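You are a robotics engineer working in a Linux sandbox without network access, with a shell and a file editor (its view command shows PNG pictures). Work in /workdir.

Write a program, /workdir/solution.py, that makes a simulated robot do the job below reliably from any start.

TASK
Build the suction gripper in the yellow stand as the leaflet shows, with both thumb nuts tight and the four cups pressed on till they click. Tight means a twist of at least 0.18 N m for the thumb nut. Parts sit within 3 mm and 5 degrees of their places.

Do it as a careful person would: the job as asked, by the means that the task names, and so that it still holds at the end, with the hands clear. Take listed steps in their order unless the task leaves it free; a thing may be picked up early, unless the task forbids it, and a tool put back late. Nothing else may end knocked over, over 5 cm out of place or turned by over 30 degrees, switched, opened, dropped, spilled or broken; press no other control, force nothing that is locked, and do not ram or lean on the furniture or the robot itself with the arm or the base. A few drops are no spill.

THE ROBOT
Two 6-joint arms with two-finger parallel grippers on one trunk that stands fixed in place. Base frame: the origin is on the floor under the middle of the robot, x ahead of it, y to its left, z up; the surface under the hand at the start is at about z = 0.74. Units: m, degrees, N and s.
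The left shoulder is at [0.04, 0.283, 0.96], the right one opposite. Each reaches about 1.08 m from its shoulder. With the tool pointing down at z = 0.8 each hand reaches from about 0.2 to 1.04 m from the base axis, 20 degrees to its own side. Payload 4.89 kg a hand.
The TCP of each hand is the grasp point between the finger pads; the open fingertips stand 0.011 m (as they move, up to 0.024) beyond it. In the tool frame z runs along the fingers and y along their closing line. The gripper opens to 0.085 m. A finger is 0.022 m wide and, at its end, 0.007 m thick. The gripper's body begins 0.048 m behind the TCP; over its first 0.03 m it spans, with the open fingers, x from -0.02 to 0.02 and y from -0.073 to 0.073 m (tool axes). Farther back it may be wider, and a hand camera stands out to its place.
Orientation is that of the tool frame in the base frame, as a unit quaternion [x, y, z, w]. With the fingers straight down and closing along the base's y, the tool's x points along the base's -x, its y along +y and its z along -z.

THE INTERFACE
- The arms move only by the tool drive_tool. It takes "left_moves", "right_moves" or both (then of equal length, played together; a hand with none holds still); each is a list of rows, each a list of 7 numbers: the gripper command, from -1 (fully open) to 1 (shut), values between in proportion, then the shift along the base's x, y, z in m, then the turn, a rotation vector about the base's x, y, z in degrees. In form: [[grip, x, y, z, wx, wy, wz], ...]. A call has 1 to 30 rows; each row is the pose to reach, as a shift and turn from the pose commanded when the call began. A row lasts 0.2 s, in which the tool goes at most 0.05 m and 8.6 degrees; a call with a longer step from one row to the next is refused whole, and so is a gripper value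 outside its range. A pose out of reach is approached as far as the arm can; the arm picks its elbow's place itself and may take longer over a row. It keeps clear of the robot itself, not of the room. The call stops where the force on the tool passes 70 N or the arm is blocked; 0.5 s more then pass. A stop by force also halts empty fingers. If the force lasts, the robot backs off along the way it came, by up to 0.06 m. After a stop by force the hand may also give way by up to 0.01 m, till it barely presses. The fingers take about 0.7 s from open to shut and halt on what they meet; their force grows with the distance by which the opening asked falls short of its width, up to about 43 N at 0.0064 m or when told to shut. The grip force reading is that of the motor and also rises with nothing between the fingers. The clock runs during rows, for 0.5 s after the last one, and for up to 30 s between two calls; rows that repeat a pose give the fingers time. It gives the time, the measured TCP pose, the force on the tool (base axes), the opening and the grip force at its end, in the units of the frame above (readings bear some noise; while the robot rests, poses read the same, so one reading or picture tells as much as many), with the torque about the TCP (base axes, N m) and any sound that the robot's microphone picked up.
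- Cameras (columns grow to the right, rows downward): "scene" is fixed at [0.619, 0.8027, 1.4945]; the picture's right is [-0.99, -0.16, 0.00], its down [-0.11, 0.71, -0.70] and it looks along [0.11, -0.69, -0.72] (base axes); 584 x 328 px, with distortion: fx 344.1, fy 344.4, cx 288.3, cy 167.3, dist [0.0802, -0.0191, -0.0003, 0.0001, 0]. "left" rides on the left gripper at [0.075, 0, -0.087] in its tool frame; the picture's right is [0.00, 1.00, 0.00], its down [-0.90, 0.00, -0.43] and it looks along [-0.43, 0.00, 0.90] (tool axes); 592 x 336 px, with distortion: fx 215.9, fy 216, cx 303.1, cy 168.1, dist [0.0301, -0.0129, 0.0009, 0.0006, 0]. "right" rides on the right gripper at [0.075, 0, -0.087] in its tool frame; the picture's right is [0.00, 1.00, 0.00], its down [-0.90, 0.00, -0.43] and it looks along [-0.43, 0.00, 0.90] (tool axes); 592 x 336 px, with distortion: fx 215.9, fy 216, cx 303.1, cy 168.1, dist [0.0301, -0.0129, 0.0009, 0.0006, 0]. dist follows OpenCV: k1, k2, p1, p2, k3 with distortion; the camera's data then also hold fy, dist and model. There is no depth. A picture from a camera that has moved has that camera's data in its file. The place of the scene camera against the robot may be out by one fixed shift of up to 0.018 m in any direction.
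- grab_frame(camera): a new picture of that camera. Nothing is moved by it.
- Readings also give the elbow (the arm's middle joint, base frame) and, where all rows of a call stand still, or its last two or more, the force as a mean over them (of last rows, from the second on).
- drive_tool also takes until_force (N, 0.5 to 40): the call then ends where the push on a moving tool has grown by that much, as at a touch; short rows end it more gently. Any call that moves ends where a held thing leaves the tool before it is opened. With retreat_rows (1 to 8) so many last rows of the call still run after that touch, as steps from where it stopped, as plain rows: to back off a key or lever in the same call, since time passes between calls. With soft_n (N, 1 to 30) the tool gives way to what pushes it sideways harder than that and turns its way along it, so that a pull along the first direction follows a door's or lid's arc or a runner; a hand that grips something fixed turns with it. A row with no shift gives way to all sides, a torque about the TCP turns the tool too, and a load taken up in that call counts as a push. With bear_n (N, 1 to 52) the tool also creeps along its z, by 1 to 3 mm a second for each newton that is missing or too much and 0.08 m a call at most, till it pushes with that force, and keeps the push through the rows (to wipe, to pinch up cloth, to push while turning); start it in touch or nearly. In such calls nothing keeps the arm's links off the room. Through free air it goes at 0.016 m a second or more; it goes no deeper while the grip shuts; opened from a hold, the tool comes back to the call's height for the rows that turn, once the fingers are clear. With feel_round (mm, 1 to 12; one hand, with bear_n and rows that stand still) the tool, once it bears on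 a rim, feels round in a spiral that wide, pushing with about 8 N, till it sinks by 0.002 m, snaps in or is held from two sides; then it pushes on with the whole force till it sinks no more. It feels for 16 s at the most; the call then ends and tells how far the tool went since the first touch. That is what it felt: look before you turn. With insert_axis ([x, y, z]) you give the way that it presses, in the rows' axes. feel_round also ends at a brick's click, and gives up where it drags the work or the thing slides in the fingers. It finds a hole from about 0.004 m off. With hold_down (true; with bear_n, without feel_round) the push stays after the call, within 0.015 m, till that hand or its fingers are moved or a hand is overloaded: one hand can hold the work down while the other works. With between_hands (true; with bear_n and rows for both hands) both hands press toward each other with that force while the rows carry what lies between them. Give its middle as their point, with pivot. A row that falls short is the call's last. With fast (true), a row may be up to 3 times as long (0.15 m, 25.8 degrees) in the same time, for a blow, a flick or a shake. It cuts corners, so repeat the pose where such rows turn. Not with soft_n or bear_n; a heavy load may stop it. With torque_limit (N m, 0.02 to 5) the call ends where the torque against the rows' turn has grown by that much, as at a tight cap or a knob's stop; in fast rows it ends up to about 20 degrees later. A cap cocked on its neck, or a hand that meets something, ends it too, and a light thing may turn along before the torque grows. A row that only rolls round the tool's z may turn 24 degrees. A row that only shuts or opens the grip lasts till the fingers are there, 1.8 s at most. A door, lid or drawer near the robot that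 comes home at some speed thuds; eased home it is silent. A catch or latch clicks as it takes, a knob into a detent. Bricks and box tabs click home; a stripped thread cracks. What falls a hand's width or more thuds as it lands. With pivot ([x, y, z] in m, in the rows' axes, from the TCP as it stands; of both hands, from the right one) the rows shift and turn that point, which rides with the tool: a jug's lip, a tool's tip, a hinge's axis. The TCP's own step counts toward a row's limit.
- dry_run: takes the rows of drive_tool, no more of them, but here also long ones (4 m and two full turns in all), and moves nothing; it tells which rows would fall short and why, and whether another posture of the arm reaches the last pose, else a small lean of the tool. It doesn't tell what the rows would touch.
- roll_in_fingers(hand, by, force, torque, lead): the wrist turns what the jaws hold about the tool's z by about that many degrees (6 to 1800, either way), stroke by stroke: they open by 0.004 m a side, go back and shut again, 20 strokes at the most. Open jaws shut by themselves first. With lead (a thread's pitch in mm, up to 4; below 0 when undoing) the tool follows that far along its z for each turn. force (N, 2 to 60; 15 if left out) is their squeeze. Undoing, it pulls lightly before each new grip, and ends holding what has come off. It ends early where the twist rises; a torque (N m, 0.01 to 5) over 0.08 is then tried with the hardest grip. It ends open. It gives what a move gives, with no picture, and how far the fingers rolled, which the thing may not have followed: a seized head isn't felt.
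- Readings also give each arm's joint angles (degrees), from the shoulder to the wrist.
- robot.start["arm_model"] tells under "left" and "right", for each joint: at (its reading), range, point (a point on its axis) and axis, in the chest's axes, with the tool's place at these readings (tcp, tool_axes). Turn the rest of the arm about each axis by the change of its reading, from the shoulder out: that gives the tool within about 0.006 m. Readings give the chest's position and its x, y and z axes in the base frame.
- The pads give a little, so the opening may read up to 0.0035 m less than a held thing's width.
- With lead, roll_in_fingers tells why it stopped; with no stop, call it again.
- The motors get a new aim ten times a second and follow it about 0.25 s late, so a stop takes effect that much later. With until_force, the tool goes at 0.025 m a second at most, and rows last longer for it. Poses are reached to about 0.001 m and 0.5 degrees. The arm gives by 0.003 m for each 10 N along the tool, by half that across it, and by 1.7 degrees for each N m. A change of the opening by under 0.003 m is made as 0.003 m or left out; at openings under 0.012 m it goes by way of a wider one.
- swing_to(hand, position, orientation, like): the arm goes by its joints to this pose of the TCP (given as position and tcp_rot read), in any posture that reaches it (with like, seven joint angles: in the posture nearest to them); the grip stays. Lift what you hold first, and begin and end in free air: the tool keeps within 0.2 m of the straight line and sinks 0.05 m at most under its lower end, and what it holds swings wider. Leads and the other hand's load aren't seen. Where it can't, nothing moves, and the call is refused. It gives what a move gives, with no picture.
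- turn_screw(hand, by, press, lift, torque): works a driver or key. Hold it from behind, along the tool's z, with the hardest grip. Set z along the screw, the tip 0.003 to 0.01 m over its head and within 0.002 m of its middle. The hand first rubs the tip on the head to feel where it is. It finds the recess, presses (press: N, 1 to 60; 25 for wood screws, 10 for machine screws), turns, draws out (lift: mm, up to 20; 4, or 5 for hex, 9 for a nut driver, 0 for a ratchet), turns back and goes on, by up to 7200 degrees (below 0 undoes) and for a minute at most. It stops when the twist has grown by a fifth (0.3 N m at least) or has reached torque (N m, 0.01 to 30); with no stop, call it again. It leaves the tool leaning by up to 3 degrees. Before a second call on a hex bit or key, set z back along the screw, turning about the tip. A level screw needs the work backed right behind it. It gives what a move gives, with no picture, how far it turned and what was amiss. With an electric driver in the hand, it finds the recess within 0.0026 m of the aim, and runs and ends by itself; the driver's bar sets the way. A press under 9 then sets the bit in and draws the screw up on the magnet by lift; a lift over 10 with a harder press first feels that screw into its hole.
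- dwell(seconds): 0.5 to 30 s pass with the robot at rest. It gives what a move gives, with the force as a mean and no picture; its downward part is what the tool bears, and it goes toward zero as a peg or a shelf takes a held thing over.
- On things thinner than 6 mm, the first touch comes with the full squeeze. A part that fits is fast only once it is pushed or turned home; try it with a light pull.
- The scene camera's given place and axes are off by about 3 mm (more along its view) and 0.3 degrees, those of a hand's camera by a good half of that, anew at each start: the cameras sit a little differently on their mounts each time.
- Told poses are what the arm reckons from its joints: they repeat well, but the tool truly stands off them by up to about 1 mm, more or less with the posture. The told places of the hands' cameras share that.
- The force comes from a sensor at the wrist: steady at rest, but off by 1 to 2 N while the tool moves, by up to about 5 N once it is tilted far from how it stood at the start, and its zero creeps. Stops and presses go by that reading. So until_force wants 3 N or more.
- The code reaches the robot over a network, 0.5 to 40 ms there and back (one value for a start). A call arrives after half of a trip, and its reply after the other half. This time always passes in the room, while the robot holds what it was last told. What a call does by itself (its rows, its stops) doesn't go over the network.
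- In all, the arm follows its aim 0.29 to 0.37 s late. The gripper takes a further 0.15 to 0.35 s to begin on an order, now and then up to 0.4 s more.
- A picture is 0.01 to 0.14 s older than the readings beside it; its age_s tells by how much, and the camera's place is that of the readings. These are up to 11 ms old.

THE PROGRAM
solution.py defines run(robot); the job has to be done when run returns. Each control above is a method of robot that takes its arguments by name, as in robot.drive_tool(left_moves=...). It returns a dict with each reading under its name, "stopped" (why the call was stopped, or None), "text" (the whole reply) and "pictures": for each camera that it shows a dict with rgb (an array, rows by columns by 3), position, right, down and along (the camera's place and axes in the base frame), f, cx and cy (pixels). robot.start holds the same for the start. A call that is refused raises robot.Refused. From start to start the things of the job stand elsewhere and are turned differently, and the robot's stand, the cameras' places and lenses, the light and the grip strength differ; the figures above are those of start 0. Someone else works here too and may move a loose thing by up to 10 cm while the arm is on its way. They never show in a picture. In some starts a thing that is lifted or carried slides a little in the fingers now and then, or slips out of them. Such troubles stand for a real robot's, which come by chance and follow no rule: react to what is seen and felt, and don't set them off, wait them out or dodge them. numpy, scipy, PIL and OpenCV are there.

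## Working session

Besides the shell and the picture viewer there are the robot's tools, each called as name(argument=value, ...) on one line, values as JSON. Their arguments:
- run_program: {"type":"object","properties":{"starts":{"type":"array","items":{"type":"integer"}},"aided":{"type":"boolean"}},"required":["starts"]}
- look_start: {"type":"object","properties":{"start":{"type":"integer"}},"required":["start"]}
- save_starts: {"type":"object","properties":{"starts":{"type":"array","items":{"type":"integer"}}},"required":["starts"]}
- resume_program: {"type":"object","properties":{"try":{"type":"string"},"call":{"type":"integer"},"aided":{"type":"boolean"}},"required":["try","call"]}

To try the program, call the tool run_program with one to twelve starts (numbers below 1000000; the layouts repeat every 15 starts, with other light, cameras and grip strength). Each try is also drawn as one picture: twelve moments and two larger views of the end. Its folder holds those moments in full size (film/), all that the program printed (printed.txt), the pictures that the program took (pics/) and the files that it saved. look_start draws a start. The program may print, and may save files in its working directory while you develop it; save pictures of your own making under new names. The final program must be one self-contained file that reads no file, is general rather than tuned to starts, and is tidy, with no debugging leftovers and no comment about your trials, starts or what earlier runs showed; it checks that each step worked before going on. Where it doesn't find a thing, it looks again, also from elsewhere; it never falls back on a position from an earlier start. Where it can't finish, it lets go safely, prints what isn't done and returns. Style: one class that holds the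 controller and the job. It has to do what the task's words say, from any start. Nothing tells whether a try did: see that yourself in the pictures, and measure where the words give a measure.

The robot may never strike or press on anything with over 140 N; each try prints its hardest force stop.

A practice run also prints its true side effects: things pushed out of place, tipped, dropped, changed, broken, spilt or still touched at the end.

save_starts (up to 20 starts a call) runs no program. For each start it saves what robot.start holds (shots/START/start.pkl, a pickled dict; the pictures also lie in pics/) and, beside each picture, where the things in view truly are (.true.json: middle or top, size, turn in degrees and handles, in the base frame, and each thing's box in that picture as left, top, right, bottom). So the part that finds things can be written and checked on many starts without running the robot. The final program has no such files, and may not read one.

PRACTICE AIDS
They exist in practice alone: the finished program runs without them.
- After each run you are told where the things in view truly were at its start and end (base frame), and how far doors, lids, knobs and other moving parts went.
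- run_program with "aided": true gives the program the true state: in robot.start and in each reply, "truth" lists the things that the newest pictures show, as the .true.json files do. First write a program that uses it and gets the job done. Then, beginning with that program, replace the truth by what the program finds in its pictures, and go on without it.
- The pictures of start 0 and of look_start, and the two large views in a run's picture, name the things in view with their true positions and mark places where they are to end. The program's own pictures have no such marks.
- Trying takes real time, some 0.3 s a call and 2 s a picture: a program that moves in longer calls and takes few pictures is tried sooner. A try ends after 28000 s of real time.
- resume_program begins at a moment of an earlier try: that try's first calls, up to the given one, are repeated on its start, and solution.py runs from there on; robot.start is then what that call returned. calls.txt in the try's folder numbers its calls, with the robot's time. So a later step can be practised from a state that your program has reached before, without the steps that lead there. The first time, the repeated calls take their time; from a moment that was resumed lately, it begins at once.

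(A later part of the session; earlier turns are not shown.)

View /workdir/pics/a.png

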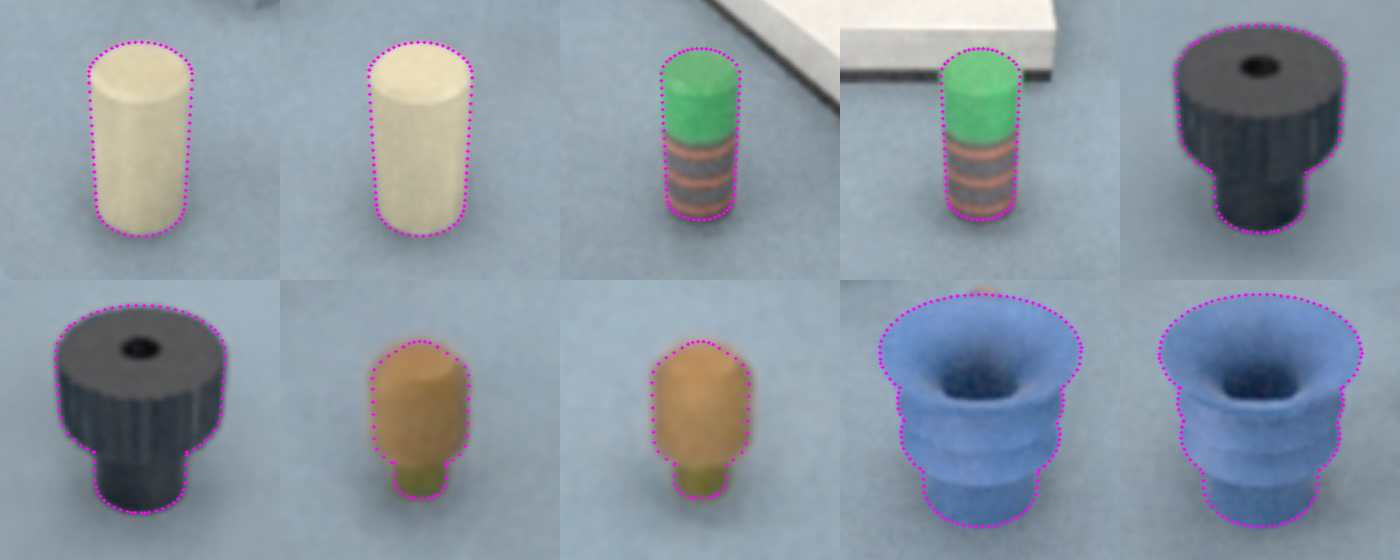

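```bash
cd /workdir; ls; wc -l src/*; cat mk.sh; cat src/p1_geometry.py
```

```text
__pycache__
col.py
cols.pkl
data.py
e1.py
e2.py
e3.py
e4.py
e5.py
e6.py
e7.py
e8.py
e9.py
geo.py
last.sh
lg.sh
lib.py
mk.sh
mounts.pkl
obs.pkl
ov.py
pics
runs
sheet.py
shots
solution.py
src
start0
t1.py
t10.py
t11.py
t12.py
t13.py
t14.py
t15.py
t16.py
t17.py
t18.py
t19.py
t2.py
t20.py
t21.py
t22.py
t3.py
t4.py
t5.py
t6.py
t7.py
t8.py
t9.py
truth.py
worlds.pkl
x1.py
xlib.py
ylib.py
   29 src/dev.py
  176 src/p1_geometry.py
  332 src/p2_vision.py
  211 src/p3_planning.py
  374 src/p4_builder.py
 1122 total
#!/bin/sh
# mk.sh final | mk.sh QUICK(0/1) [test file]
cd /workdir
if [ "$1" = final ]; then cat src/p[1-4]*.py | grep -v '#dbg$' > solution.py
else (cat src/p[1-4]*.py; echo "QUICK=$1"; cat src/dev.py $2) > solution.py; fi
python3 -m py_compile solution.py && wc -l solution.py
"""Builds the four-cup suction gripper in the yellow stand, in the leaflet's order.

The hand cameras find the parts by colour and fit a model of each to its outline.  Every part is
then brought to its place by one loop: look, grasp, carry, look again, feel it in, check.  A part
that was moved, has slid in the fingers or has fallen is found again, stood up and taken anew.
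Lengths are in metres, angles in degrees, poses are 4 x 4 matrices in the base frame.
"""
from functools import lru_cache
from types import SimpleNamespace as Record

import cv2
import numpy as np
from scipy.ndimage import binary_fill_holes, maximum_filter1d
from scipy.spatial.transform import Rotation

MM = 0.001
TABLE = 0.74
UP = np.array([0.0, 0.0, 1.0])
SIDE = {"left": 1, "right": -1}
OPEN = 85 * MM


# ---------------------------------------------------------------- poses

def pose(position=(0, 0, 0), turn=(0, 0, 0)):
    """A pose from a position and a rotation vector."""
    result = np.eye(4)
    result[:3, :3] = cv2.Rodrigues(np.radians(np.array(turn, float)))[0]
    result[:3, 3] = position
    return result


def apply(frame, points):
    return np.asarray(points, float) @ frame[:3, :3].T + frame[:3, 3]


def inverse(frame):
    return np.linalg.inv(frame)


def shifted(frame, shift):
    return pose(shift) @ frame


def turn_between(start, end):
    """The rotation vector, in base axes, that takes one pose's axes to the other's."""
    return Rotation.from_matrix(end[:3, :3] @ start[:3, :3].T).as_rotvec(degrees=True)


def heading(frame):
    return np.degrees(np.arctan2(frame[1, 0], frame[0, 0]))


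def lean(frame):
    return np.degrees(np.arccos(np.clip(frame[2, 2], -1, 1)))


def apart(first, second):
    """The level distance between two poses."""
    return np.linalg.norm(first[:2, 3] - second[:2, 3])


def wrapped(angle):
    return (angle + 180) % 360 - 180


def tool_pose(position, yaw=0.0, tilt=0.0):
    """Fingers down, leaning by tilt towards yaw, with the camera on the side they lean away from."""
    return pose(position, (0, 0, yaw)) @ pose(turn=(0, 180 - tilt, 0))


# ---------------------------------------------------------------- shapes (given in mm)

def box(x, y, z):
    return MM * np.array([(a, b, c) for a in x for b in y for c in z], float)


def ring(radius, z, x=0.0, count=20):
    angles = np.linspace(0, 2 * np.pi, count, endpoint=False)
    radius = radius * (1 + np.pi ** 2 / count ** 2 / 3)
    return MM * np.c_[x + radius * np.cos(angles), radius * np.sin(angles), np.full(count, z)]


def lathe(*profile, x=0.0):
    """The convex solid through these (height, radius) rings."""
    return np.vstack([ring(radius, z, x) for z, radius in profile])


def tip_reach(width):
    """How far the fingertips stand beyond the TCP at this opening."""
    return -0.03285 + np.sqrt(0.05715 ** 2 - (width / 2 - 0.0055) ** 2)


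def finger_solids(width):
    """The gripper in the tool frame as convex solids: both fingers with their links, and the palm."""
    y, z = width / MM / 2, tip_reach(width) / MM
    finger = [box((-11, 11), (y, y + 7.5), (z - 38, z)),
              np.vstack([box((-8, 8), (y + 7, y + 10), [z - 2]), box((-8, 8), (y + 7, y + 16), (z - 42, z - 16))]),
              box((-14, 14), (y + 3, y + 31), (z - 57, z - 39)),
              np.vstack([box((-20, 20), (y + 2, y + 14), (z - 51, z - 39)), box((-20, 20), (6, 19), (-83, -71))]),
              np.vstack([box((-14, 14), (y + 19, y + 31), (z - 57, z - 45)), box((-14, 14), (y / 4 + 44, y / 4 + 60), (-93, -70))])]
    return finger + [solid * (1, -1, 1) for solid in finger] + [box((-20, 20), (-24, 24), (-85, -52))]


def circle_marks(radius, z, x=0.0, count=28):
    """A circle's points on an upward face, each with the direction across the edge."""
    angles = np.linspace(0, 2 * np.pi, count, endpoint=False)
    across = np.c_[np.cos(angles), np.sin(angles), np.zeros(count)]
    return np.c_[MM * (radius * across + (x, 0, z)), across]


def shape(name, solids, marks=(), key=0, handles=()):
    """A thing as (colour, convex solid) pairs, with the rims of its holes; it is sought by the key solid's colour."""
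    colours, solids = zip(*solids)
    corners = np.vstack(solids)
    size = np.abs(corners[:, :2]).max(axis=0)
    return Record(name=name, colours=colours, solids=solids, marks=np.vstack([np.zeros((0, 6)), *marks]), key=key,
                  handles=handles, height=corners[:, 2].max(), size=size, round=size[0] < 1.1 * size[1])


def handle(width, floor, squeeze=7, x=0, spins=range(0, 360, 15)):
    """A place to grip: its width, the fingertips' least height, and the turns about its axis that suit it."""
    return Record(width=width * MM, floor=floor * MM, squeeze=squeeze * MM, x=x * MM, spins=spins)


def upper_part(kind, height):
    """What shows of a shape that is sunk in this deep."""
    solids = [(c, np.maximum(s, (-1, -1, height))) for c, s in zip(kind.colours, kind.solids) if s[:, 2].max() > height + MM]
    return shape(kind.name, solids, [kind.marks], key=max(kind.key - len(kind.solids) + len(solids), 0))


STUDS, NIPPLES, ACROSS, ALONG = (-68, 68), (-102, -34, 34, 102), (0, 180), (90, 270)
STAND = shape("stand", [("yellow", box((-125, 125), (-42, 42), (2, 8)))]
              + [("yellow", box(ends, (-29, 29), (8, 34))) for ends in ((-91, -55), (55, 91))])
BLOCK = shape("parts block", [("white", box((-87, 87), (-57, 57), (4, 18)))])
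REST = shape("gasket rest", [("bronze", box((-70, 70), (-14, 14), (0, 14)))]
             + [("bronze", box(ends, (-34, 34), (0, 14))) for ends in ((-61, -47), (47, 61))])
HOUSING = shape("housing", [("dark", box((-85, 85), (-23, 23), (10, 40)))]
                + [("white", lathe((40, 3), (74, 3), x=x)) for x in STUDS],
                [circle_marks(10.3, 40), circle_marks(8.3, 40, -34), circle_marks(8.3, 40, 34)],
                handles=[handle(46, 18, spins=ACROSS)] + [handle(6, 43, x=x, spins=ALONG) for x in STUDS])
GASKET = shape("gasket", [("red", box((-85, 85), (-23, 23), (0, 4)))], [circle_marks(3.5, 4, x, 14) for x in STUDS],
               handles=[handle(46, -2, squeeze=3.5, spins=ACROSS)])
BAR = shape("cup bar", [("white", box((-122, 122), (-23, 23), [18]))]
            + [("yellow", lathe((19, 12), (22, 12), (33, 7.5), x=x)) for x in NIPPLES],
            [circle_marks(3.7, 18, x, 14) for x in STUDS] + [circle_marks(4.5, 33, x, 20) for x in NIPPLES], key=1,
            handles=[handle(46, 4, spins=ACROSS)] + [handle(15, 23, x=x, spins=ALONG) for x in NIPPLES[1:3]])
SILENCER = shape("silencer", [("cream", lathe((0, 10), (39, 10)))], handles=[handle(20, 27)])
CARTRIDGE = shape("cartridge", [("dull", lathe((0, 8), (24, 8))), ("green", lathe((24, 8), (39, 8)))], key=1,
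                  handles=[handle(16, 27)])
NUT = shape("thumb nut", [("dark", lathe((0, 7.8), (13, 7.8))), ("dark", lathe((13, 13), (27, 13)))], key=1,
            handles=[handle(26, 17)])
STRAINER = shape("strainer", [("yellow", lathe((0, 3.8), (8, 3.8))), ("bronze", lathe((8, 6.5), (19, 6.5), (21, 5)))],
                 key=1, handles=[handle(13, 10)])
CUP = shape("cup", [("blue", lathe((0, 13), (12, 13))), ("blue", lathe((12, 13), (16, 17.5), (21, 13))),
                    ("blue", lathe((21, 13), (25.5, 17.5), (31, 13))), ("blue", lathe((31, 13), (39.5, 20)))],
            key=2, handles=[handle(40, 14, squeeze=12)])


def step(kind, host, places, seat, entry, force, tilt):
    """A line of the leaflet.  The part's foot goes to these places along its host and to the height seat in it;
    it first meets the host when entry higher, is pressed with force, and the tool may lean by tilt meanwhile."""
    return Record(kind=kind, host=host, seats=[pose((x * MM, 0, seat * MM)) for x in places], entry=entry * MM,
                  force=force, tilt=tilt)


LEAFLET = [
    step(HOUSING, STAND, [0], 12, 12, 8, 20),
    step(SILENCER, HOUSING, [0], 15, 25, 6, 20),
    step(CARTRIDGE, HOUSING, (-34, 34), 15, 25, 6, 20),
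    step(GASKET, HOUSING, [0], 40, 34, 4, 0),
    step(BAR, HOUSING, [0], 44, 30, 8, 10),
    step(NUT, HOUSING, STUDS, 62, 12, 5, 0),
    step(STRAINER, BAR, NIPPLES, 25, 8, 4, 20),
    step(CUP, BAR, NIPPLES, 23, 23, 20, 20),
]
```

```bash
cd /workdir; cat src/p2_vision.py
```

```text
# ---------------------------------------------------------------- pictures

# Bounds on log(red / green), log(blue / green) and log(green), each taken against the table's colour.
COLOURS = {
    "table": ((-0.08, 0.08), (-0.07, 0.07), (-1.0, 0.5)),
    "blue": ((-9, -0.07), (0.19, 9), (-9, 0.5)),
    "green": ((-9, -0.25), (-9, -0.3), (-1.5, 9)),
    "red": ((0.7, 9), (-0.85, -0.3), (-1.5, 9)),
    "yellow": ((0.12, 0.62), (-9, -0.75), (-1.6, 9)),
    "bronze": ((0.42, 0.75), (-1.1, -0.5), (-1.4, 0.1)),
    "cream": ((0.12, 0.36), (-0.58, -0.25), (-0.7, 9)),
    "white": ((0.08, 0.3), (-0.24, -0.04), (-0.55, 9)),
    "dark": ((-0.1, 0.5), (-0.35, 0.15), (-9, -0.85)),
    "dull": ((0.1, 0.95), (-0.5, 0.05), (-9, -0.45)),
}


CAMERA_AXES = np.array([(0, 1, 0), (-0.9028, 0, -0.43), (-0.43, 0, 0.9028)])
CAMERA_PLACE = MM * np.array([75, 0, -87])


def make_view(picture, tcp, width, mount):
    """A picture freed of its distortion, taken from the mount's place in the tool frame, with the fingers masked."""
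    matrix = np.array([[picture["f"], 0, picture["cx"]], [0, picture.get("fy", picture["f"]), picture["cy"]], [0, 0, 1]])
    size = picture["rgb"].shape[1::-1]
    maps = cv2.initUndistortRectifyMap(matrix, np.array(picture.get("dist", [0] * 5), float), None, matrix, size, cv2.CV_32FC1)
    rgb = cv2.remap(np.float32(picture["rgb"]), *maps, cv2.INTER_CUBIC, borderMode=cv2.BORDER_REPLICATE)
    u, _, vt = np.linalg.svd(np.array([picture["right"], picture["down"], picture["along"]], float))
    axes, tool = u @ vt, pose(tcp)
    tool[:3, :3] = axes.T @ CAMERA_AXES
    view = Record(rgb=np.maximum(cv2.GaussianBlur(rgb, (0, 0), 0.6), 0) + 2, axes=axes, matrix=matrix, tool=tool,
                  place=apply(tool, mount), maps={}, logs=None)
    view.frame = (maps[0] > 2) & (maps[0] < size[0] - 3) & (maps[1] > 2) & (maps[1] < size[1] - 3)
    view.open = view.frame & ~silhouette(view, finger_solids(width), tool, 2)
    return view


def project(view, points):
    local = (np.asarray(points) - view.place) @ view.axes.T
    return (local / np.maximum(local[..., 2:], 0.005)) @ view.matrix[:2].T


def sample(image, pixels):
    """The image's values at these pixels; zero outside it."""
    flat = np.float32(np.clip(pixels, -9, 9999)).reshape(-1, 2)
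    padded = np.resize(flat, (-(-len(flat) // 1024), 1024, 2)) if len(flat) else np.zeros((1, 1024, 2), np.float32)
    values = cv2.remap(np.asarray(image, np.float32), padded, None, cv2.INTER_LINEAR)
    return values.reshape((-1,) + image.shape[2:])[:len(flat)].reshape(pixels.shape[:-1] + image.shape[2:])


def silhouette(view, solids, frame, margin=0):
    mask = np.zeros(view.rgb.shape[:2], np.uint8)
    for solid in solids:
        pixels = np.clip(project(view, apply(frame, solid)), -3e4, 3e4)
        cv2.fillConvexPoly(mask, cv2.convexHull(np.int32(np.round(pixels * 8))), 1, shift=3)
    return grown(mask, margin)


def grown(mask, margin):
    kernel = cv2.getStructuringElement(cv2.MORPH_ELLIPSE, (2 * abs(margin) + 1,) * 2)
    return (cv2.dilate if margin > 0 else cv2.erode)(np.uint8(mask), kernel) > 0


def table_colour(views):
    """The commonest colour that these views show on the table's plane in front of the robot."""
    spots = np.array([(x, y, TABLE) for x in np.arange(0.64, 1.02, 0.006) for y in np.arange(-0.2, 0.5, 0.006)])
    seen = np.vstack([sample(v.rgb, project(v, spots))[sample(v.open, project(v, spots)) > 0.9] for v in views])
    tints = np.log(seen[:, ::2] / seen[:, 1:2])
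    tint = np.median(tints, axis=0)
    return np.median(seen[np.linalg.norm(tints - tint, axis=1) < 0.08], axis=0)


def balance(view, table):
    """Puts the view's colours in terms of the table's, whatever the light and the exposure."""
    rgb = view.rgb / np.float32(table)
    tints = np.log(rgb[..., ::2] / rgb[..., 1:2])
    bare = (np.abs(tints).max(axis=2) < 0.05) & view.open
    view.rgb = rgb / (np.percentile(rgb[bare, 1], 60) if bare.sum() > 2000 else 1.0)
    view.logs = np.dstack([tints, np.log(view.rgb[..., 1])])


def colour_map(view, *names):
    """How surely each pixel has one of these colours, from 0 to 1."""
    if names not in view.maps:
        bounds = [np.float32(COLOURS[name]) for name in names]
        softness = np.float32([0.06, 0.06, 0.2])
        depth = [(np.minimum(view.logs - b[:, 0], b[:, 1] - view.logs) / softness).min(axis=2) for b in bounds]
        view.maps[names] = np.clip(0.5 + np.max(depth, axis=0), 0, 1)
    return view.maps[names]


# ---------------------------------------------------------------- fitting a shape to its outline

def outline(view, kind, frame):
    """Points of the shape that make its outline in the view, with the way out and the length each stands for."""
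    hulls, found = [], []
    for solid in kind.solids:
        corners = apply(frame, solid)
        pixels = project(view, corners)
        order = cv2.convexHull(np.float32(pixels), returnPoints=False).ravel()
        start, end = order, np.roll(order, -1)
        edge = pixels[end] - pixels[start]
        length = np.maximum(np.linalg.norm(edge, axis=1), 1e-6)
        normal = edge[:, ::-1] * (1, -1) / length[:, None]
        hulls.append((normal, (normal * pixels[start]).sum(axis=1)))
        counts = np.clip(np.ceil(length / 2.5), 1, 60).astype(int)
        index = np.repeat(np.arange(len(order)), counts)
        part = (np.arange(len(index)) - (np.cumsum(counts) - counts)[index] + 0.5) / counts[index]
        points = corners[start[index]] + part[:, None] * (corners[end] - corners[start])[index]
        found.append(np.c_[points, normal[index], np.minimum(length / counts, 4)[index]])
    found = np.vstack(found)
    pixels = project(view, found[:, :3])
    outer = np.all([(pixels @ normal.T - offset).max(axis=1) > -0.15 for normal, offset in hulls], axis=0)
    return found[outer]


def marked_edges(view, kind, frame):
    """The rims of the shape's holes, in the form of outline()."""
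    points, across = apply(frame, kind.marks[:, :3]), kind.marks[:, 3:] @ frame[:3, :3].T
    along = project(view, points + MM * np.cross(frame[:3, 2], across)) - project(view, points)
    normal = along[:, ::-1] * (1, -1) / np.maximum(np.linalg.norm(along, axis=1, keepdims=True), 1e-9)
    return np.c_[points, normal, np.full(len(points), 2.0)]


def edge_offsets(view, kind, edges, reach, by_colour):
    """How far out along its normal each edge point finds the picture's edge, and how clearly."""
    steps = np.arange(-reach - 2, reach + 2.1, 0.5)
    lines = project(view, edges[:, :3])[:, None] + steps[:, None] * edges[:, None, 3:5]
    if by_colour:
        inside = sample(colour_map(view, *sorted(set(kind.colours))), lines)
        strength = (inside[:, :-8] + inside[:, 2:-6] - inside[:, 6:-2] - inside[:, 8:]) / 2
    else:
        rgb = sample(view.rgb, lines)
        bright = rgb.mean(axis=2, keepdims=True)
        look = np.dstack([rgb / (bright + 0.15), bright * (1.2 if "dark" in kind.colours or "white" in kind.colours else 0.3)])
        strength = np.linalg.norm(look[:, 5:-3] - look[:, 3:-5], axis=2) * 4
    free = sample(view.open, lines) > 0.9
    strength = strength * (free[:, :-8] & free[:, 8:])
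    best = np.argmax(strength * (1 - 0.3 * np.abs(steps[4:-4]) / reach), axis=1)
    inner = np.clip(best, 1, strength.shape[1] - 2)
    before, peak, after = (strength[np.arange(len(best)), inner + k] for k in (-1, 0, 1))
    offset = steps[4:-4][inner] + 0.25 * np.clip((before - after) / np.minimum(before - 2 * peak + after, -1e-6), -2, 2)
    return offset, np.clip((peak - 0.1) / 0.4, 0, 1) * (best == inner) * (np.minimum(before, after) > 0)


def freedom(shift=(0, 0, 0), turn=(0, 0, 0), axes=np.eye(3)):
    """The ways in which a fit may move a pose: their expected sizes in mm and degrees along these axes."""
    ways = np.zeros((6, 6))
    ways[:3, :3], ways[3:, 3:] = axes * np.multiply(shift, MM), axes * np.radians(turn)
    return ways[:, np.any(ways, axis=0)]


def fit(views, kind, start, ways, reaches=(8, 5, 3)):
    """Moves the pose until the shape's outline lies on the pictures' edges: first by colour, then by contrast."""
    centre = middle(kind, start)
    amounts, frame = np.zeros(ways.shape[1] + 1), start
    for reach, by_colour in [(r, True) for r in reaches] + [(2.5, False), (2, False), (1.5, False)]:
        rows, offsets, weights = [], [], []
        for view in views:
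            edges = outline(view, kind, frame)
            swelling = np.ones(len(edges))
            if not by_colour:
                edges = np.vstack([edges, marked_edges(view, kind, frame)])
                swelling = np.pad(swelling, (0, len(edges) - len(swelling)))
            offset, clarity = edge_offsets(view, kind, edges, reach, by_colour)
            local = (edges[:, :3] - view.place) @ view.axes.T
            depth = np.maximum(local[:, 2:], 0.02)
            pull = np.c_[edges[:, 3:5], -(edges[:, 3:5] * local[:, :2]).sum(axis=1, keepdims=True) / depth]
            pull = pull @ view.axes * view.matrix[0, 0] / depth
            arms = edges[:, :3] - middle(kind, frame)
            rows.append(np.c_[np.c_[pull, np.cross(arms, pull)] @ ways, swelling * (1.0 if by_colour else 0.25)])
            offsets.append(offset)
            weights.append(clarity * edges[:, 5])
        rows, offsets, weights = np.vstack(rows), np.concatenate(offsets), np.concatenate(weights)
        amounts[-1] = 0
        step, noise = np.zeros_like(amounts), (3.0 if by_colour else 1.0)
        for spread in np.geomspace(reach, reach / 4, 4):
            trust = weights / (1 + ((offsets - rows @ step) / spread) ** 2) ** 2 / noise ** 2
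            step = np.linalg.solve(rows.T @ (rows * trust[:, None]) + np.eye(len(step)), rows.T @ (trust * offsets) - amounts)
        amounts += step
        twist = ways @ amounts[:-1]
        frame = pose(centre + twist[:3], np.degrees(twist[3:])) @ shifted(start, -centre)
    return frame


def likeness(views, kind, frame):
    """How well the views bear out this pose, from 0 to 1: its colours inside, others outside, an edge between."""
    scores, weights = [], []
    for view in views:
        if kind.round and sample(view.frame, project(view, middle(kind, frame)[None]))[0] < 0.5:
            continue
        whole = np.zeros_like(view.open)
        inside = np.zeros(whole.shape, np.float32)
        for colour, solid in sorted(zip(kind.colours, kind.solids),
                                    key=lambda pair: -np.linalg.norm(apply(frame, pair[1].mean(axis=0)) - view.place)):
            mask = silhouette(view, [solid], frame)
            inside[mask] = colour_map(view, colour)[mask]
            whole |= mask
        core, fringe = grown(whole, -1) & view.open, grown(whole, 4) & ~grown(whole, 1) & view.open
        if core.sum() < 12 or (whole & view.open).sum() < 0.5 * whole.sum():
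            continue
        edges = outline(view, kind, frame)
        offset, clarity = edge_offsets(view, kind, edges, 2, False)
        shown = edges[:, 5] * (sample(view.open, project(view, edges[:, :3])) > 0.9)
        sharp = (np.sqrt(clarity) * np.exp(-(offset / 1.2) ** 2)) @ shown / (shown.sum() + 1e-9)
        outside = colour_map(view, kind.colours[kind.key])[fringe].mean() if fringe.any() else 1.0
        scores.append(inside[core].mean() * (1 - outside) * sharp)
        weights.append(np.sqrt(core.sum()))
    return np.average(scores, weights=weights) if scores else 0.0


def masked(view, things):
    """The view without what these things cover."""
    free = view.open.copy()
    for thing in things:
        free &= ~silhouette(view, thing.kind.solids, thing.frame, 2)
    return Record(**{**vars(view), "open": free})


def true_mount(views, width):
    """Where the camera really sits in the tool frame, from how it sees the open pads' inner edges and tips."""
    y, z = width / MM / 2, tip_reach(width) / MM
    pad = np.vstack([box((-11, 11), (y, y + 7.3), (z - 37.5, z - 3.5)), box((-7.5, 7.5), (y, y + 7.3), [z])])
    pads = shape("pads", [("dark", pad), ("dark", pad * (1, -1, 1))])
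    zones = [zone * (1, side, 1) for side in (1, -1)
             for zone in (box((-16, 16), (y - 6, y), (-22, z + 5)), box((6, 16), (y, y + 6), (z - 1, z + 5)))]
    first = views[0]
    edges = outline(first, pads, first.tool)
    edges = edges[sample(silhouette(first, zones, first.tool, 1), project(first, edges[:, :3])) > 0.5]
    brightest = np.clip(np.max([view.rgb.mean(axis=2) for view in views], axis=0), 0.4, 0.9)
    shifts = MM * np.mgrid[-10:11, -8:9, -12:13].reshape(3, -1).T
    pixels = project(first, edges[:, :3] + (shifts @ first.tool[:3, :3].T)[:, None])
    contrast = sum(np.sign(gap) * sample(brightest, pixels + gap * edges[:, 3:5]) for gap in (-3, -1, 1, 3))
    errors = []
    for view in views:
        frame = view.tool @ pose(shifts[np.argmax(contrast.mean(axis=1))])
        inner = Record(**{**vars(view), "open": silhouette(view, zones, frame, 4)})
        errors.append((inverse(view.tool) @ fit([inner], pads, frame, freedom((3, 3, 3)), ()))[:3, 3])
    return CAMERA_PLACE - np.median(errors, axis=0)


# ---------------------------------------------------------------- finding things

CELL = 2.5 * MM
WORK_AREA = ((0.56, 1.16), (-0.56, 0.80))


def grid_of(area):
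    return np.stack(np.meshgrid(*[np.arange(*span, CELL) for span in area], indexing="ij"), axis=-1)


CELLS = grid_of(WORK_AREA)


def cell_of(points):
    """The index of the cell under each point."""
    index = np.int32((np.asarray(points)[..., :2] - CELLS[0, 0]) / CELL + 0.5)
    return np.clip(index[..., 0], 0, CELLS.shape[0] - 1), np.clip(index[..., 1], 0, CELLS.shape[1] - 1)


def evidence(views, colour, cells, z):
    """The share of the views that show this colour at each cell of a level plane."""
    points = np.dstack([cells, np.broadcast_to(z, cells.shape[:2])])
    total, weight = 0.0, 1.0
    for view in views:
        pixels = project(view, points)
        trust = sample(view.open, pixels) / ((points - view.place) ** 2).sum(axis=2)
        total, weight = total + trust * sample(colour_map(view, colour), pixels), weight + trust
    return np.float32(total / weight)


def table_top(views):
    """The cells of the table, with the things that stand free on it."""
    bare = grown(grown(evidence(views, "table", CELLS, TABLE) > 0.25, -1), 1)
    _, labels, stats, _ = cv2.connectedComponentsWithStats(np.uint8(bare), connectivity=4)
    top = np.pad(labels == 1 + np.argmax(stats[1:, cv2.CC_STAT_AREA]), 20)
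    return binary_fill_holes(grown(grown(top, 16), -16))[20:-20, 20:-20]


def candidates(views, kind, allowed, base):
    """Upright poses on the base heights at which the kind's telling colour lies in the right pattern, best first."""
    colour = kind.colours[kind.key]
    solids = [s for s, c in zip(kind.solids, kind.colours) if c == colour] if kind is BAR else [kind.solids[kind.key]]
    heights, base = solids[0][:, 2], np.broadcast_to(base, allowed.shape)
    shown = evidence(views, colour, CELLS, base + (heights.mean() if kind.round or kind is BAR else heights.max()))
    half = int(np.linalg.norm(kind.size) / CELL) + 6
    yaws = [0] if kind.round else np.arange(0, 180, 4)
    fits = []
    for yaw in yaws:
        mask = np.zeros((2 * half + 1,) * 2, np.uint8)
        for solid in solids:
            corners = apply(pose(turn=(0, 0, yaw)), solid)[:, 1::-1] / CELL + half
            cv2.fillConvexPoly(mask, cv2.convexHull(np.int32(np.round(corners * 8))), 1, shift=3)
        core, fringe = grown(mask, -1), grown(mask, 5) & ~grown(mask, 1)
        fits.append(cv2.filter2D(shown, -1, np.float32(core / core.sum() - fringe / fringe.sum()), borderType=cv2.BORDER_CONSTANT))
    best, turned = np.max(fits, axis=0), np.argmax(fits, axis=0)
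    peaks = np.argwhere((best >= cv2.dilate(best, np.ones((7, 7)))) & (best > 0.12) & allowed)
    peaks = sorted(map(tuple, peaks), key=lambda peak: -best[peak])
    return [pose((*CELLS[peak], base[peak]), (0, 0, yaws[turned[peak]])) for peak in peaks]


def middle(kind, frame):
    return apply(frame, (0, 0, kind.height / 2))


def lowest(kind, frame):
    return apply(frame, np.vstack(kind.solids))[:, 2].min()


def attitudes(kind, frame):
    """The ways in which a round part may stand or lie with its key solid where it is in this upright pose."""
    key = kind.solids[kind.key].mean(axis=0)
    turns = [pose(), pose(turn=(180, 0, 0))]
    turns += [pose(turn=(0, 0, yaw)) @ pose(turn=(0, 84 if kind is CUP else 90, 0)) for yaw in range(0, 360, 30)]
    return [shifted(turn, frame[:3, 3] - (*apply(turn, key)[:2], lowest(kind, turn))) for turn in turns]


def resting_ways(kind, frame, shift, rise):
    """How a fit may move a part that rests on something: along it, round the upright, and a little up or down."""
    spins = not kind.round or 8 < lean(frame) < 172
    return freedom((shift, shift, rise), (0, 0, (15 if kind.round else 5) * spins))


def best_fit(views, kind, starts, rise):
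    """The likeliest of the poses fitted from these starts, with its likeness."""
    showing = sorted((view for view in views if sample(view.open, project(view, middle(kind, starts[0])[None]))[0] > 0.5),
                     key=lambda view: np.linalg.norm(view.place - starts[0][:3, 3]))
    views = showing[:3] if kind.round and showing else views
    frames = [fit(views, kind, start, resting_ways(kind, start, 10, rise), (6, 4, 3)) for start in starts]
    return max(((likeness(views, kind, frame), frame) for frame in frames), key=lambda pair: pair[0])
```

```bash
cd /workdir; cat src/p3_planning.py
```

```text
# ---------------------------------------------------------------- room for the arm

REACH = 0.809
HOVER = 45 * MM


def arm_posture(hand, tool):
    """For this pose: how far the arm stretches, its last joint's angle, the way it points, and its wrist joints."""
    shoulder = np.array([0.06, 0.42 * SIDE[hand], 0.96])
    wrist = tool[:3, 3] - 0.242 * tool[:3, 2]
    x, y, _ = wrist - shoulder
    bearing = np.arctan2(y, x) + SIDE[hand] * np.arcsin(0.134 / np.hypot(x, y))
    ahead, across = np.array([np.cos(bearing), np.sin(bearing), 0]), np.array([-np.sin(bearing), np.cos(bearing), 0])
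    link = UP * (tool[:3, 2] @ ahead) - ahead * tool[2, 2]
    link /= np.linalg.norm(link)
    joints = [wrist, wrist - 0.1 * link, wrist - 0.1 * link + 0.134 * SIDE[hand] * across]
    return Record(stretch=np.linalg.norm(joints[2] - shoulder), ahead=ahead, joints=np.array(joints),
                  roll=np.degrees(np.arctan2(-tool[:3, 1] @ link, -tool[:3, 0] @ link)))


def filled(solids, spacing=5 * MM):
    """Points along the edges and diagonals of convex solids, about this far apart."""
    points = []
    for solid in solids:
        first, second = np.triu_indices(len(solid), 1)
        for share in np.linspace(0, 1, int(np.ptp(solid, axis=0).max() / spacing) + 2):
            points.append(solid[first] + share * (solid[second] - solid[first]))
    points = np.vstack([*solids, *points])
    return points[np.unique(np.round(points / spacing), axis=0, return_index=True)[1]]


@lru_cache(maxsize=None)
def hand_points(width):
    """The hand at this opening as points in the tool frame, and the spare room that each should have."""
    fingers = finger_solids(width)
    bulk = [box((64, 96), (-18, 18), (-117, -82)), box((30, 64), (-15, 15), (-117, -97)), box((-55, -30), (-30, 30), (-140, -90))]
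    groups = [filled(fingers[:2] + fingers[5:7]), filled(fingers[2:5] + fingers[7:], 10 * MM),
              np.vstack([filled(bulk, 10 * MM)] + [ring(40, z) for z in range(-95, -240, -15)])]
    return np.vstack(groups), np.repeat([0, 4 * MM, 8 * MM], [len(group) for group in groups])


def height_map(things, ground=None):
    """The top of whatever stands on each cell."""
    heights = np.full(CELLS.shape[:2], TABLE, np.float32)
    solids = [apply(thing.frame, solid) for thing in things for solid in thing.kind.solids]
    for corners in sorted(solids, key=lambda corners: corners[:, 2].max()):
        spots = (corners[:, 1::-1] - CELLS[0, 0, ::-1]) / CELL
        cv2.fillConvexPoly(heights, cv2.convexHull(np.int32(np.round(spots * 8))), float(corners[:, 2].max()), shift=3)
    return heights if ground is None else np.maximum(heights, ground)


def distance_from(mask):
    return cv2.distanceTransform(np.uint8(~mask), cv2.DIST_L2, 5) * CELL


def surroundings(views, things, stand):
    """Guessed heights of whatever else is on the table: the broader it is, the taller.  That suits the leaflet,
    which leans back behind the stand; other big things at the sides may overhang and get a wide berth."""
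    for view in views:
        view.maps[("table",)] = np.maximum(colour_map(view, "table"), view.open & ~grown(masked(view, things).open, -2))
    bare = evidence(views, "table", CELLS, TABLE) > 0.4
    other = np.maximum.accumulate(grown(bare & table_top(views), -3), axis=0) & ~bare
    heights = np.minimum(3 * distance_from(~other), 0.3)
    _, labels = cv2.connectedComponents(np.uint8(grown(grown(grown(other, 3), -8), 5)))
    big = sorted(set(labels[-1]) | set(labels[:, 0]) | set(labels[:, -1]), key=lambda label: distance_from(labels == label)[cell_of(stand[:3, 3])])
    for label in [label for label in big if label][1:]:
        heights[distance_from(labels == label) < 65 * MM] = 0.3
    return TABLE + heights


def room_in(heights):
    """At each level over the table, each cell's distance from what reaches that level."""
    return np.array([distance_from(heights > TABLE + level * CELL + MM / 2) for level in range(50)]) - CELL / 2


def clearance(room, points, spare):
    """The least sideways gap that these points keep beyond their spare room; below zero if they touch."""
    levels = (points[:, 2] - spare - TABLE) / CELL
    if levels.min() < 0:
        return -1.0
    return (room[(np.minimum(levels, len(room) - 1).astype(int), *cell_of(points))] - spare).min()


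def rating(hand, tool, width, room):
    """How well a pose suits the arm and the room round it; None if it can't be taken from straight above."""
    arm = arm_posture(hand, tool)
    stretch = arm_posture(hand, shifted(tool, HOVER * UP)).stretch
    if stretch > REACH or abs(arm.roll) > 165:
        return None
    points, spare = hand_points(width)
    gap = min(clearance(room, apply(tool, points), spare), clearance(room, arm.joints, 0.06))
    if gap < MM:
        return None
    return 10 * np.sqrt(min(gap / (12 * MM), 1)) - abs(arm.roll) / 150 - max(stretch - 0.79, 0) * 60


# ---------------------------------------------------------------- paths

def state_of(hand, tool):
    """A tool pose as (x, y, z, yaw, tilt), with yaw wound as the arm's last joint is."""
    yaw = np.arctan2(-tool[0, 1], tool[1, 1])
    tilt = np.arctan2(tool[:2, 2] @ (np.cos(yaw), np.sin(yaw)), -tool[2, 2])
    roll = arm_posture(hand, tool).roll
    return np.array([*tool[:3, 3], roll + wrapped(np.degrees(yaw) - roll), np.degrees(tilt)])


def pose_of(state):
    return tool_pose(state[:3], *state[3:])


def between(first, second, pace):
    """The states after the first, up to the second, in steps that one row can take."""
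    change = second - first
    count = max(np.linalg.norm(change[:3]) / pace, np.linalg.norm(change[3:]) / 7.5, 1)
    return np.linspace(first, second, int(np.ceil(count)) + 1)[1:]


def route(hand, start, goal, points, heights, pace):
    """States that lift these points of the tool frame, take them over everything on the way and lower them."""
    first, last = state_of(hand, start), state_of(hand, goal)
    states = np.vstack([first, between(first, last, pace)])
    heights = cv2.dilate(heights, cv2.getStructuringElement(cv2.MORPH_ELLIPSE, (13, 13)))
    for _ in range(3):
        needed = []
        for state in states:
            arm = arm_posture(hand, pose_of(state))
            state[:3] -= arm.ahead * max(arm.stretch - REACH - 2 * MM, 0)
            placed = np.vstack([apply(pose_of(state), points), arm.joints - 0.05 * UP])
            needed.append(state[2] + (heights[cell_of(placed)] - placed[:, 2]).max() + 20 * MM)
        needed = np.maximum(maximum_filter1d(needed, 3), states[:, 2])
        states[:, 2] = np.minimum(np.maximum.accumulate(needed), np.maximum.accumulate(needed[::-1])[::-1])
    lifted, lowered = (np.r_[end[:2], min(end[2] + HOVER, over[2]), end[3:]] for end, over in ((first, states[0]), (last, states[-1])))
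    corners = [first, lifted, *states, lowered, last]
    return np.vstack([last] if np.allclose(corners, last) else
                     [between(a, b, pace) for a, b in zip(corners, corners[1:]) if not np.allclose(a, b)])


# ---------------------------------------------------------------- grips

def grip_pose(grip, tilt, floor, depth):
    """The tool in the frame of a handle: the pads' lowest corner at floor, the other at most depth past the axis."""
    sine, cosine = np.sin(np.radians(abs(tilt))), np.cos(np.radians(tilt))
    past = min(MM * (22 * cosine - 11 * max(1 - abs(tilt) / 45, 0)), depth)
    tip = (np.sign(tilt) * (past - 11 * MM * cosine), 0, floor + 11 * MM * sine)
    return tool_pose(tip, 0, tilt) @ pose((0, 0, -tip_reach(grip.width - grip.squeeze / 3)))


def upright(frame):
    return lean(frame) < 8


def flipped(kind, frame):
    """The pose of the shape turned end for end in the same place."""
    return frame @ pose((0, 0, kind.height), (180, 0, 0))


def grip_frames(kind, frame, grip):
    """The handle's frames in which the fingers would close level."""
    spins = grip.spins
    if kind.round and 8 < lean(frame) < 172:
        spins = np.degrees(np.arctan2(frame[2, 1], frame[2, 0])) + np.array(ACROSS)
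    return [frame @ pose((grip.x, 0, 0), (0, 0, spin)) for spin in spins]


def best_move(kind, frame, goals, grips, tilts, room, hands=tuple(SIDE)):
    """The best way to take the part from this pose to one of the (pose, cost) goals in a single grip, or None.
    grips are (handle, floor, depth) as grip_pose takes them."""
    best = None
    for grip, floor, depth in grips:
        starts = grip_frames(kind, frame, grip)
        ends = [(end, cost) for goal, cost in goals for end in grip_frames(kind, goal, grip)]
        for hand, tilt in ((hand, tilt) for tilt in sorted(tilts, key=abs) for hand in hands):
            price = abs(tilt) / 8 + (5 if grip.x else 0)
            if best and best.score > 20 - price:
                continue
            held = grip_pose(grip, tilt, floor, depth)
            picks = [(rating(hand, start @ held, grip.width + 14 * MM, room), start) for start in starts]
            picks = [(score, state_of(hand, start @ held), start) for score, start in picks if score is not None]
            for end, cost in ends if picks else ():
                score = rating(hand, shifted(end @ held, 3 * MM * UP), grip.width + 8 * MM, room)
                if score is None:
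                    continue
                yaw = state_of(hand, end @ held)[3]
                total, start = max(((score + other - abs(state[3] - yaw) / 150 - price - cost, start)
                                    for other, state, start in picks), key=lambda pair: pair[0])
                if not best or total > best.score:
                    best = Record(score=total, hand=hand, grip=grip, pick=start @ held, put=end @ held,
                                  held=inverse(start @ held) @ frame)
    return best


def free_spots(kind, frame, heights, top, next_place, hands):
    """Places on the table with room for the part, where one of these hands can take it from above, as goals."""
    free = distance_from((heights > TABLE + MM) | ~grown(top, -8))
    spots = CELLS[::4, ::4].reshape(-1, 2)
    reach = np.min([np.hypot(spots[:, 0] - 0.06, spots[:, 1] - 0.42 * SIDE[hand]) for hand in hands], axis=0)
    way = np.linalg.norm(spots - frame[:2, 3], axis=1) + np.linalg.norm(spots - next_place[:2, 3], axis=1)
    goals = []
    for yaw in [0] if kind.round else heading(frame) + np.arange(-45, 46, 15):
        spine = apply(pose(turn=(0, 0, yaw)), np.linspace(-1, 1, 9)[:, None] * (kind.size[0] - kind.size[1], 0, 0))
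        gap = free[cell_of(spots[:, None] + spine[:, :2])].min(axis=1) - kind.size[1]
        cost = np.where((reach < 0.89) & (gap > 12 * MM), 8 * way + 150 * np.maximum(45 * MM - gap, 0), np.inf)
        for _ in range(8 if kind.round else 3):
            choice = np.argmin(cost)
            if np.isfinite(cost[choice]):
                goals.append((pose((*spots[choice], TABLE), (0, 0, yaw)), cost[choice]))
            cost[np.linalg.norm(spots - spots[choice], axis=1) < 0.09] = np.inf
    least = min((cost for _, cost in goals), default=0)
    return [(goal, cost - least) for goal, cost in goals]
```

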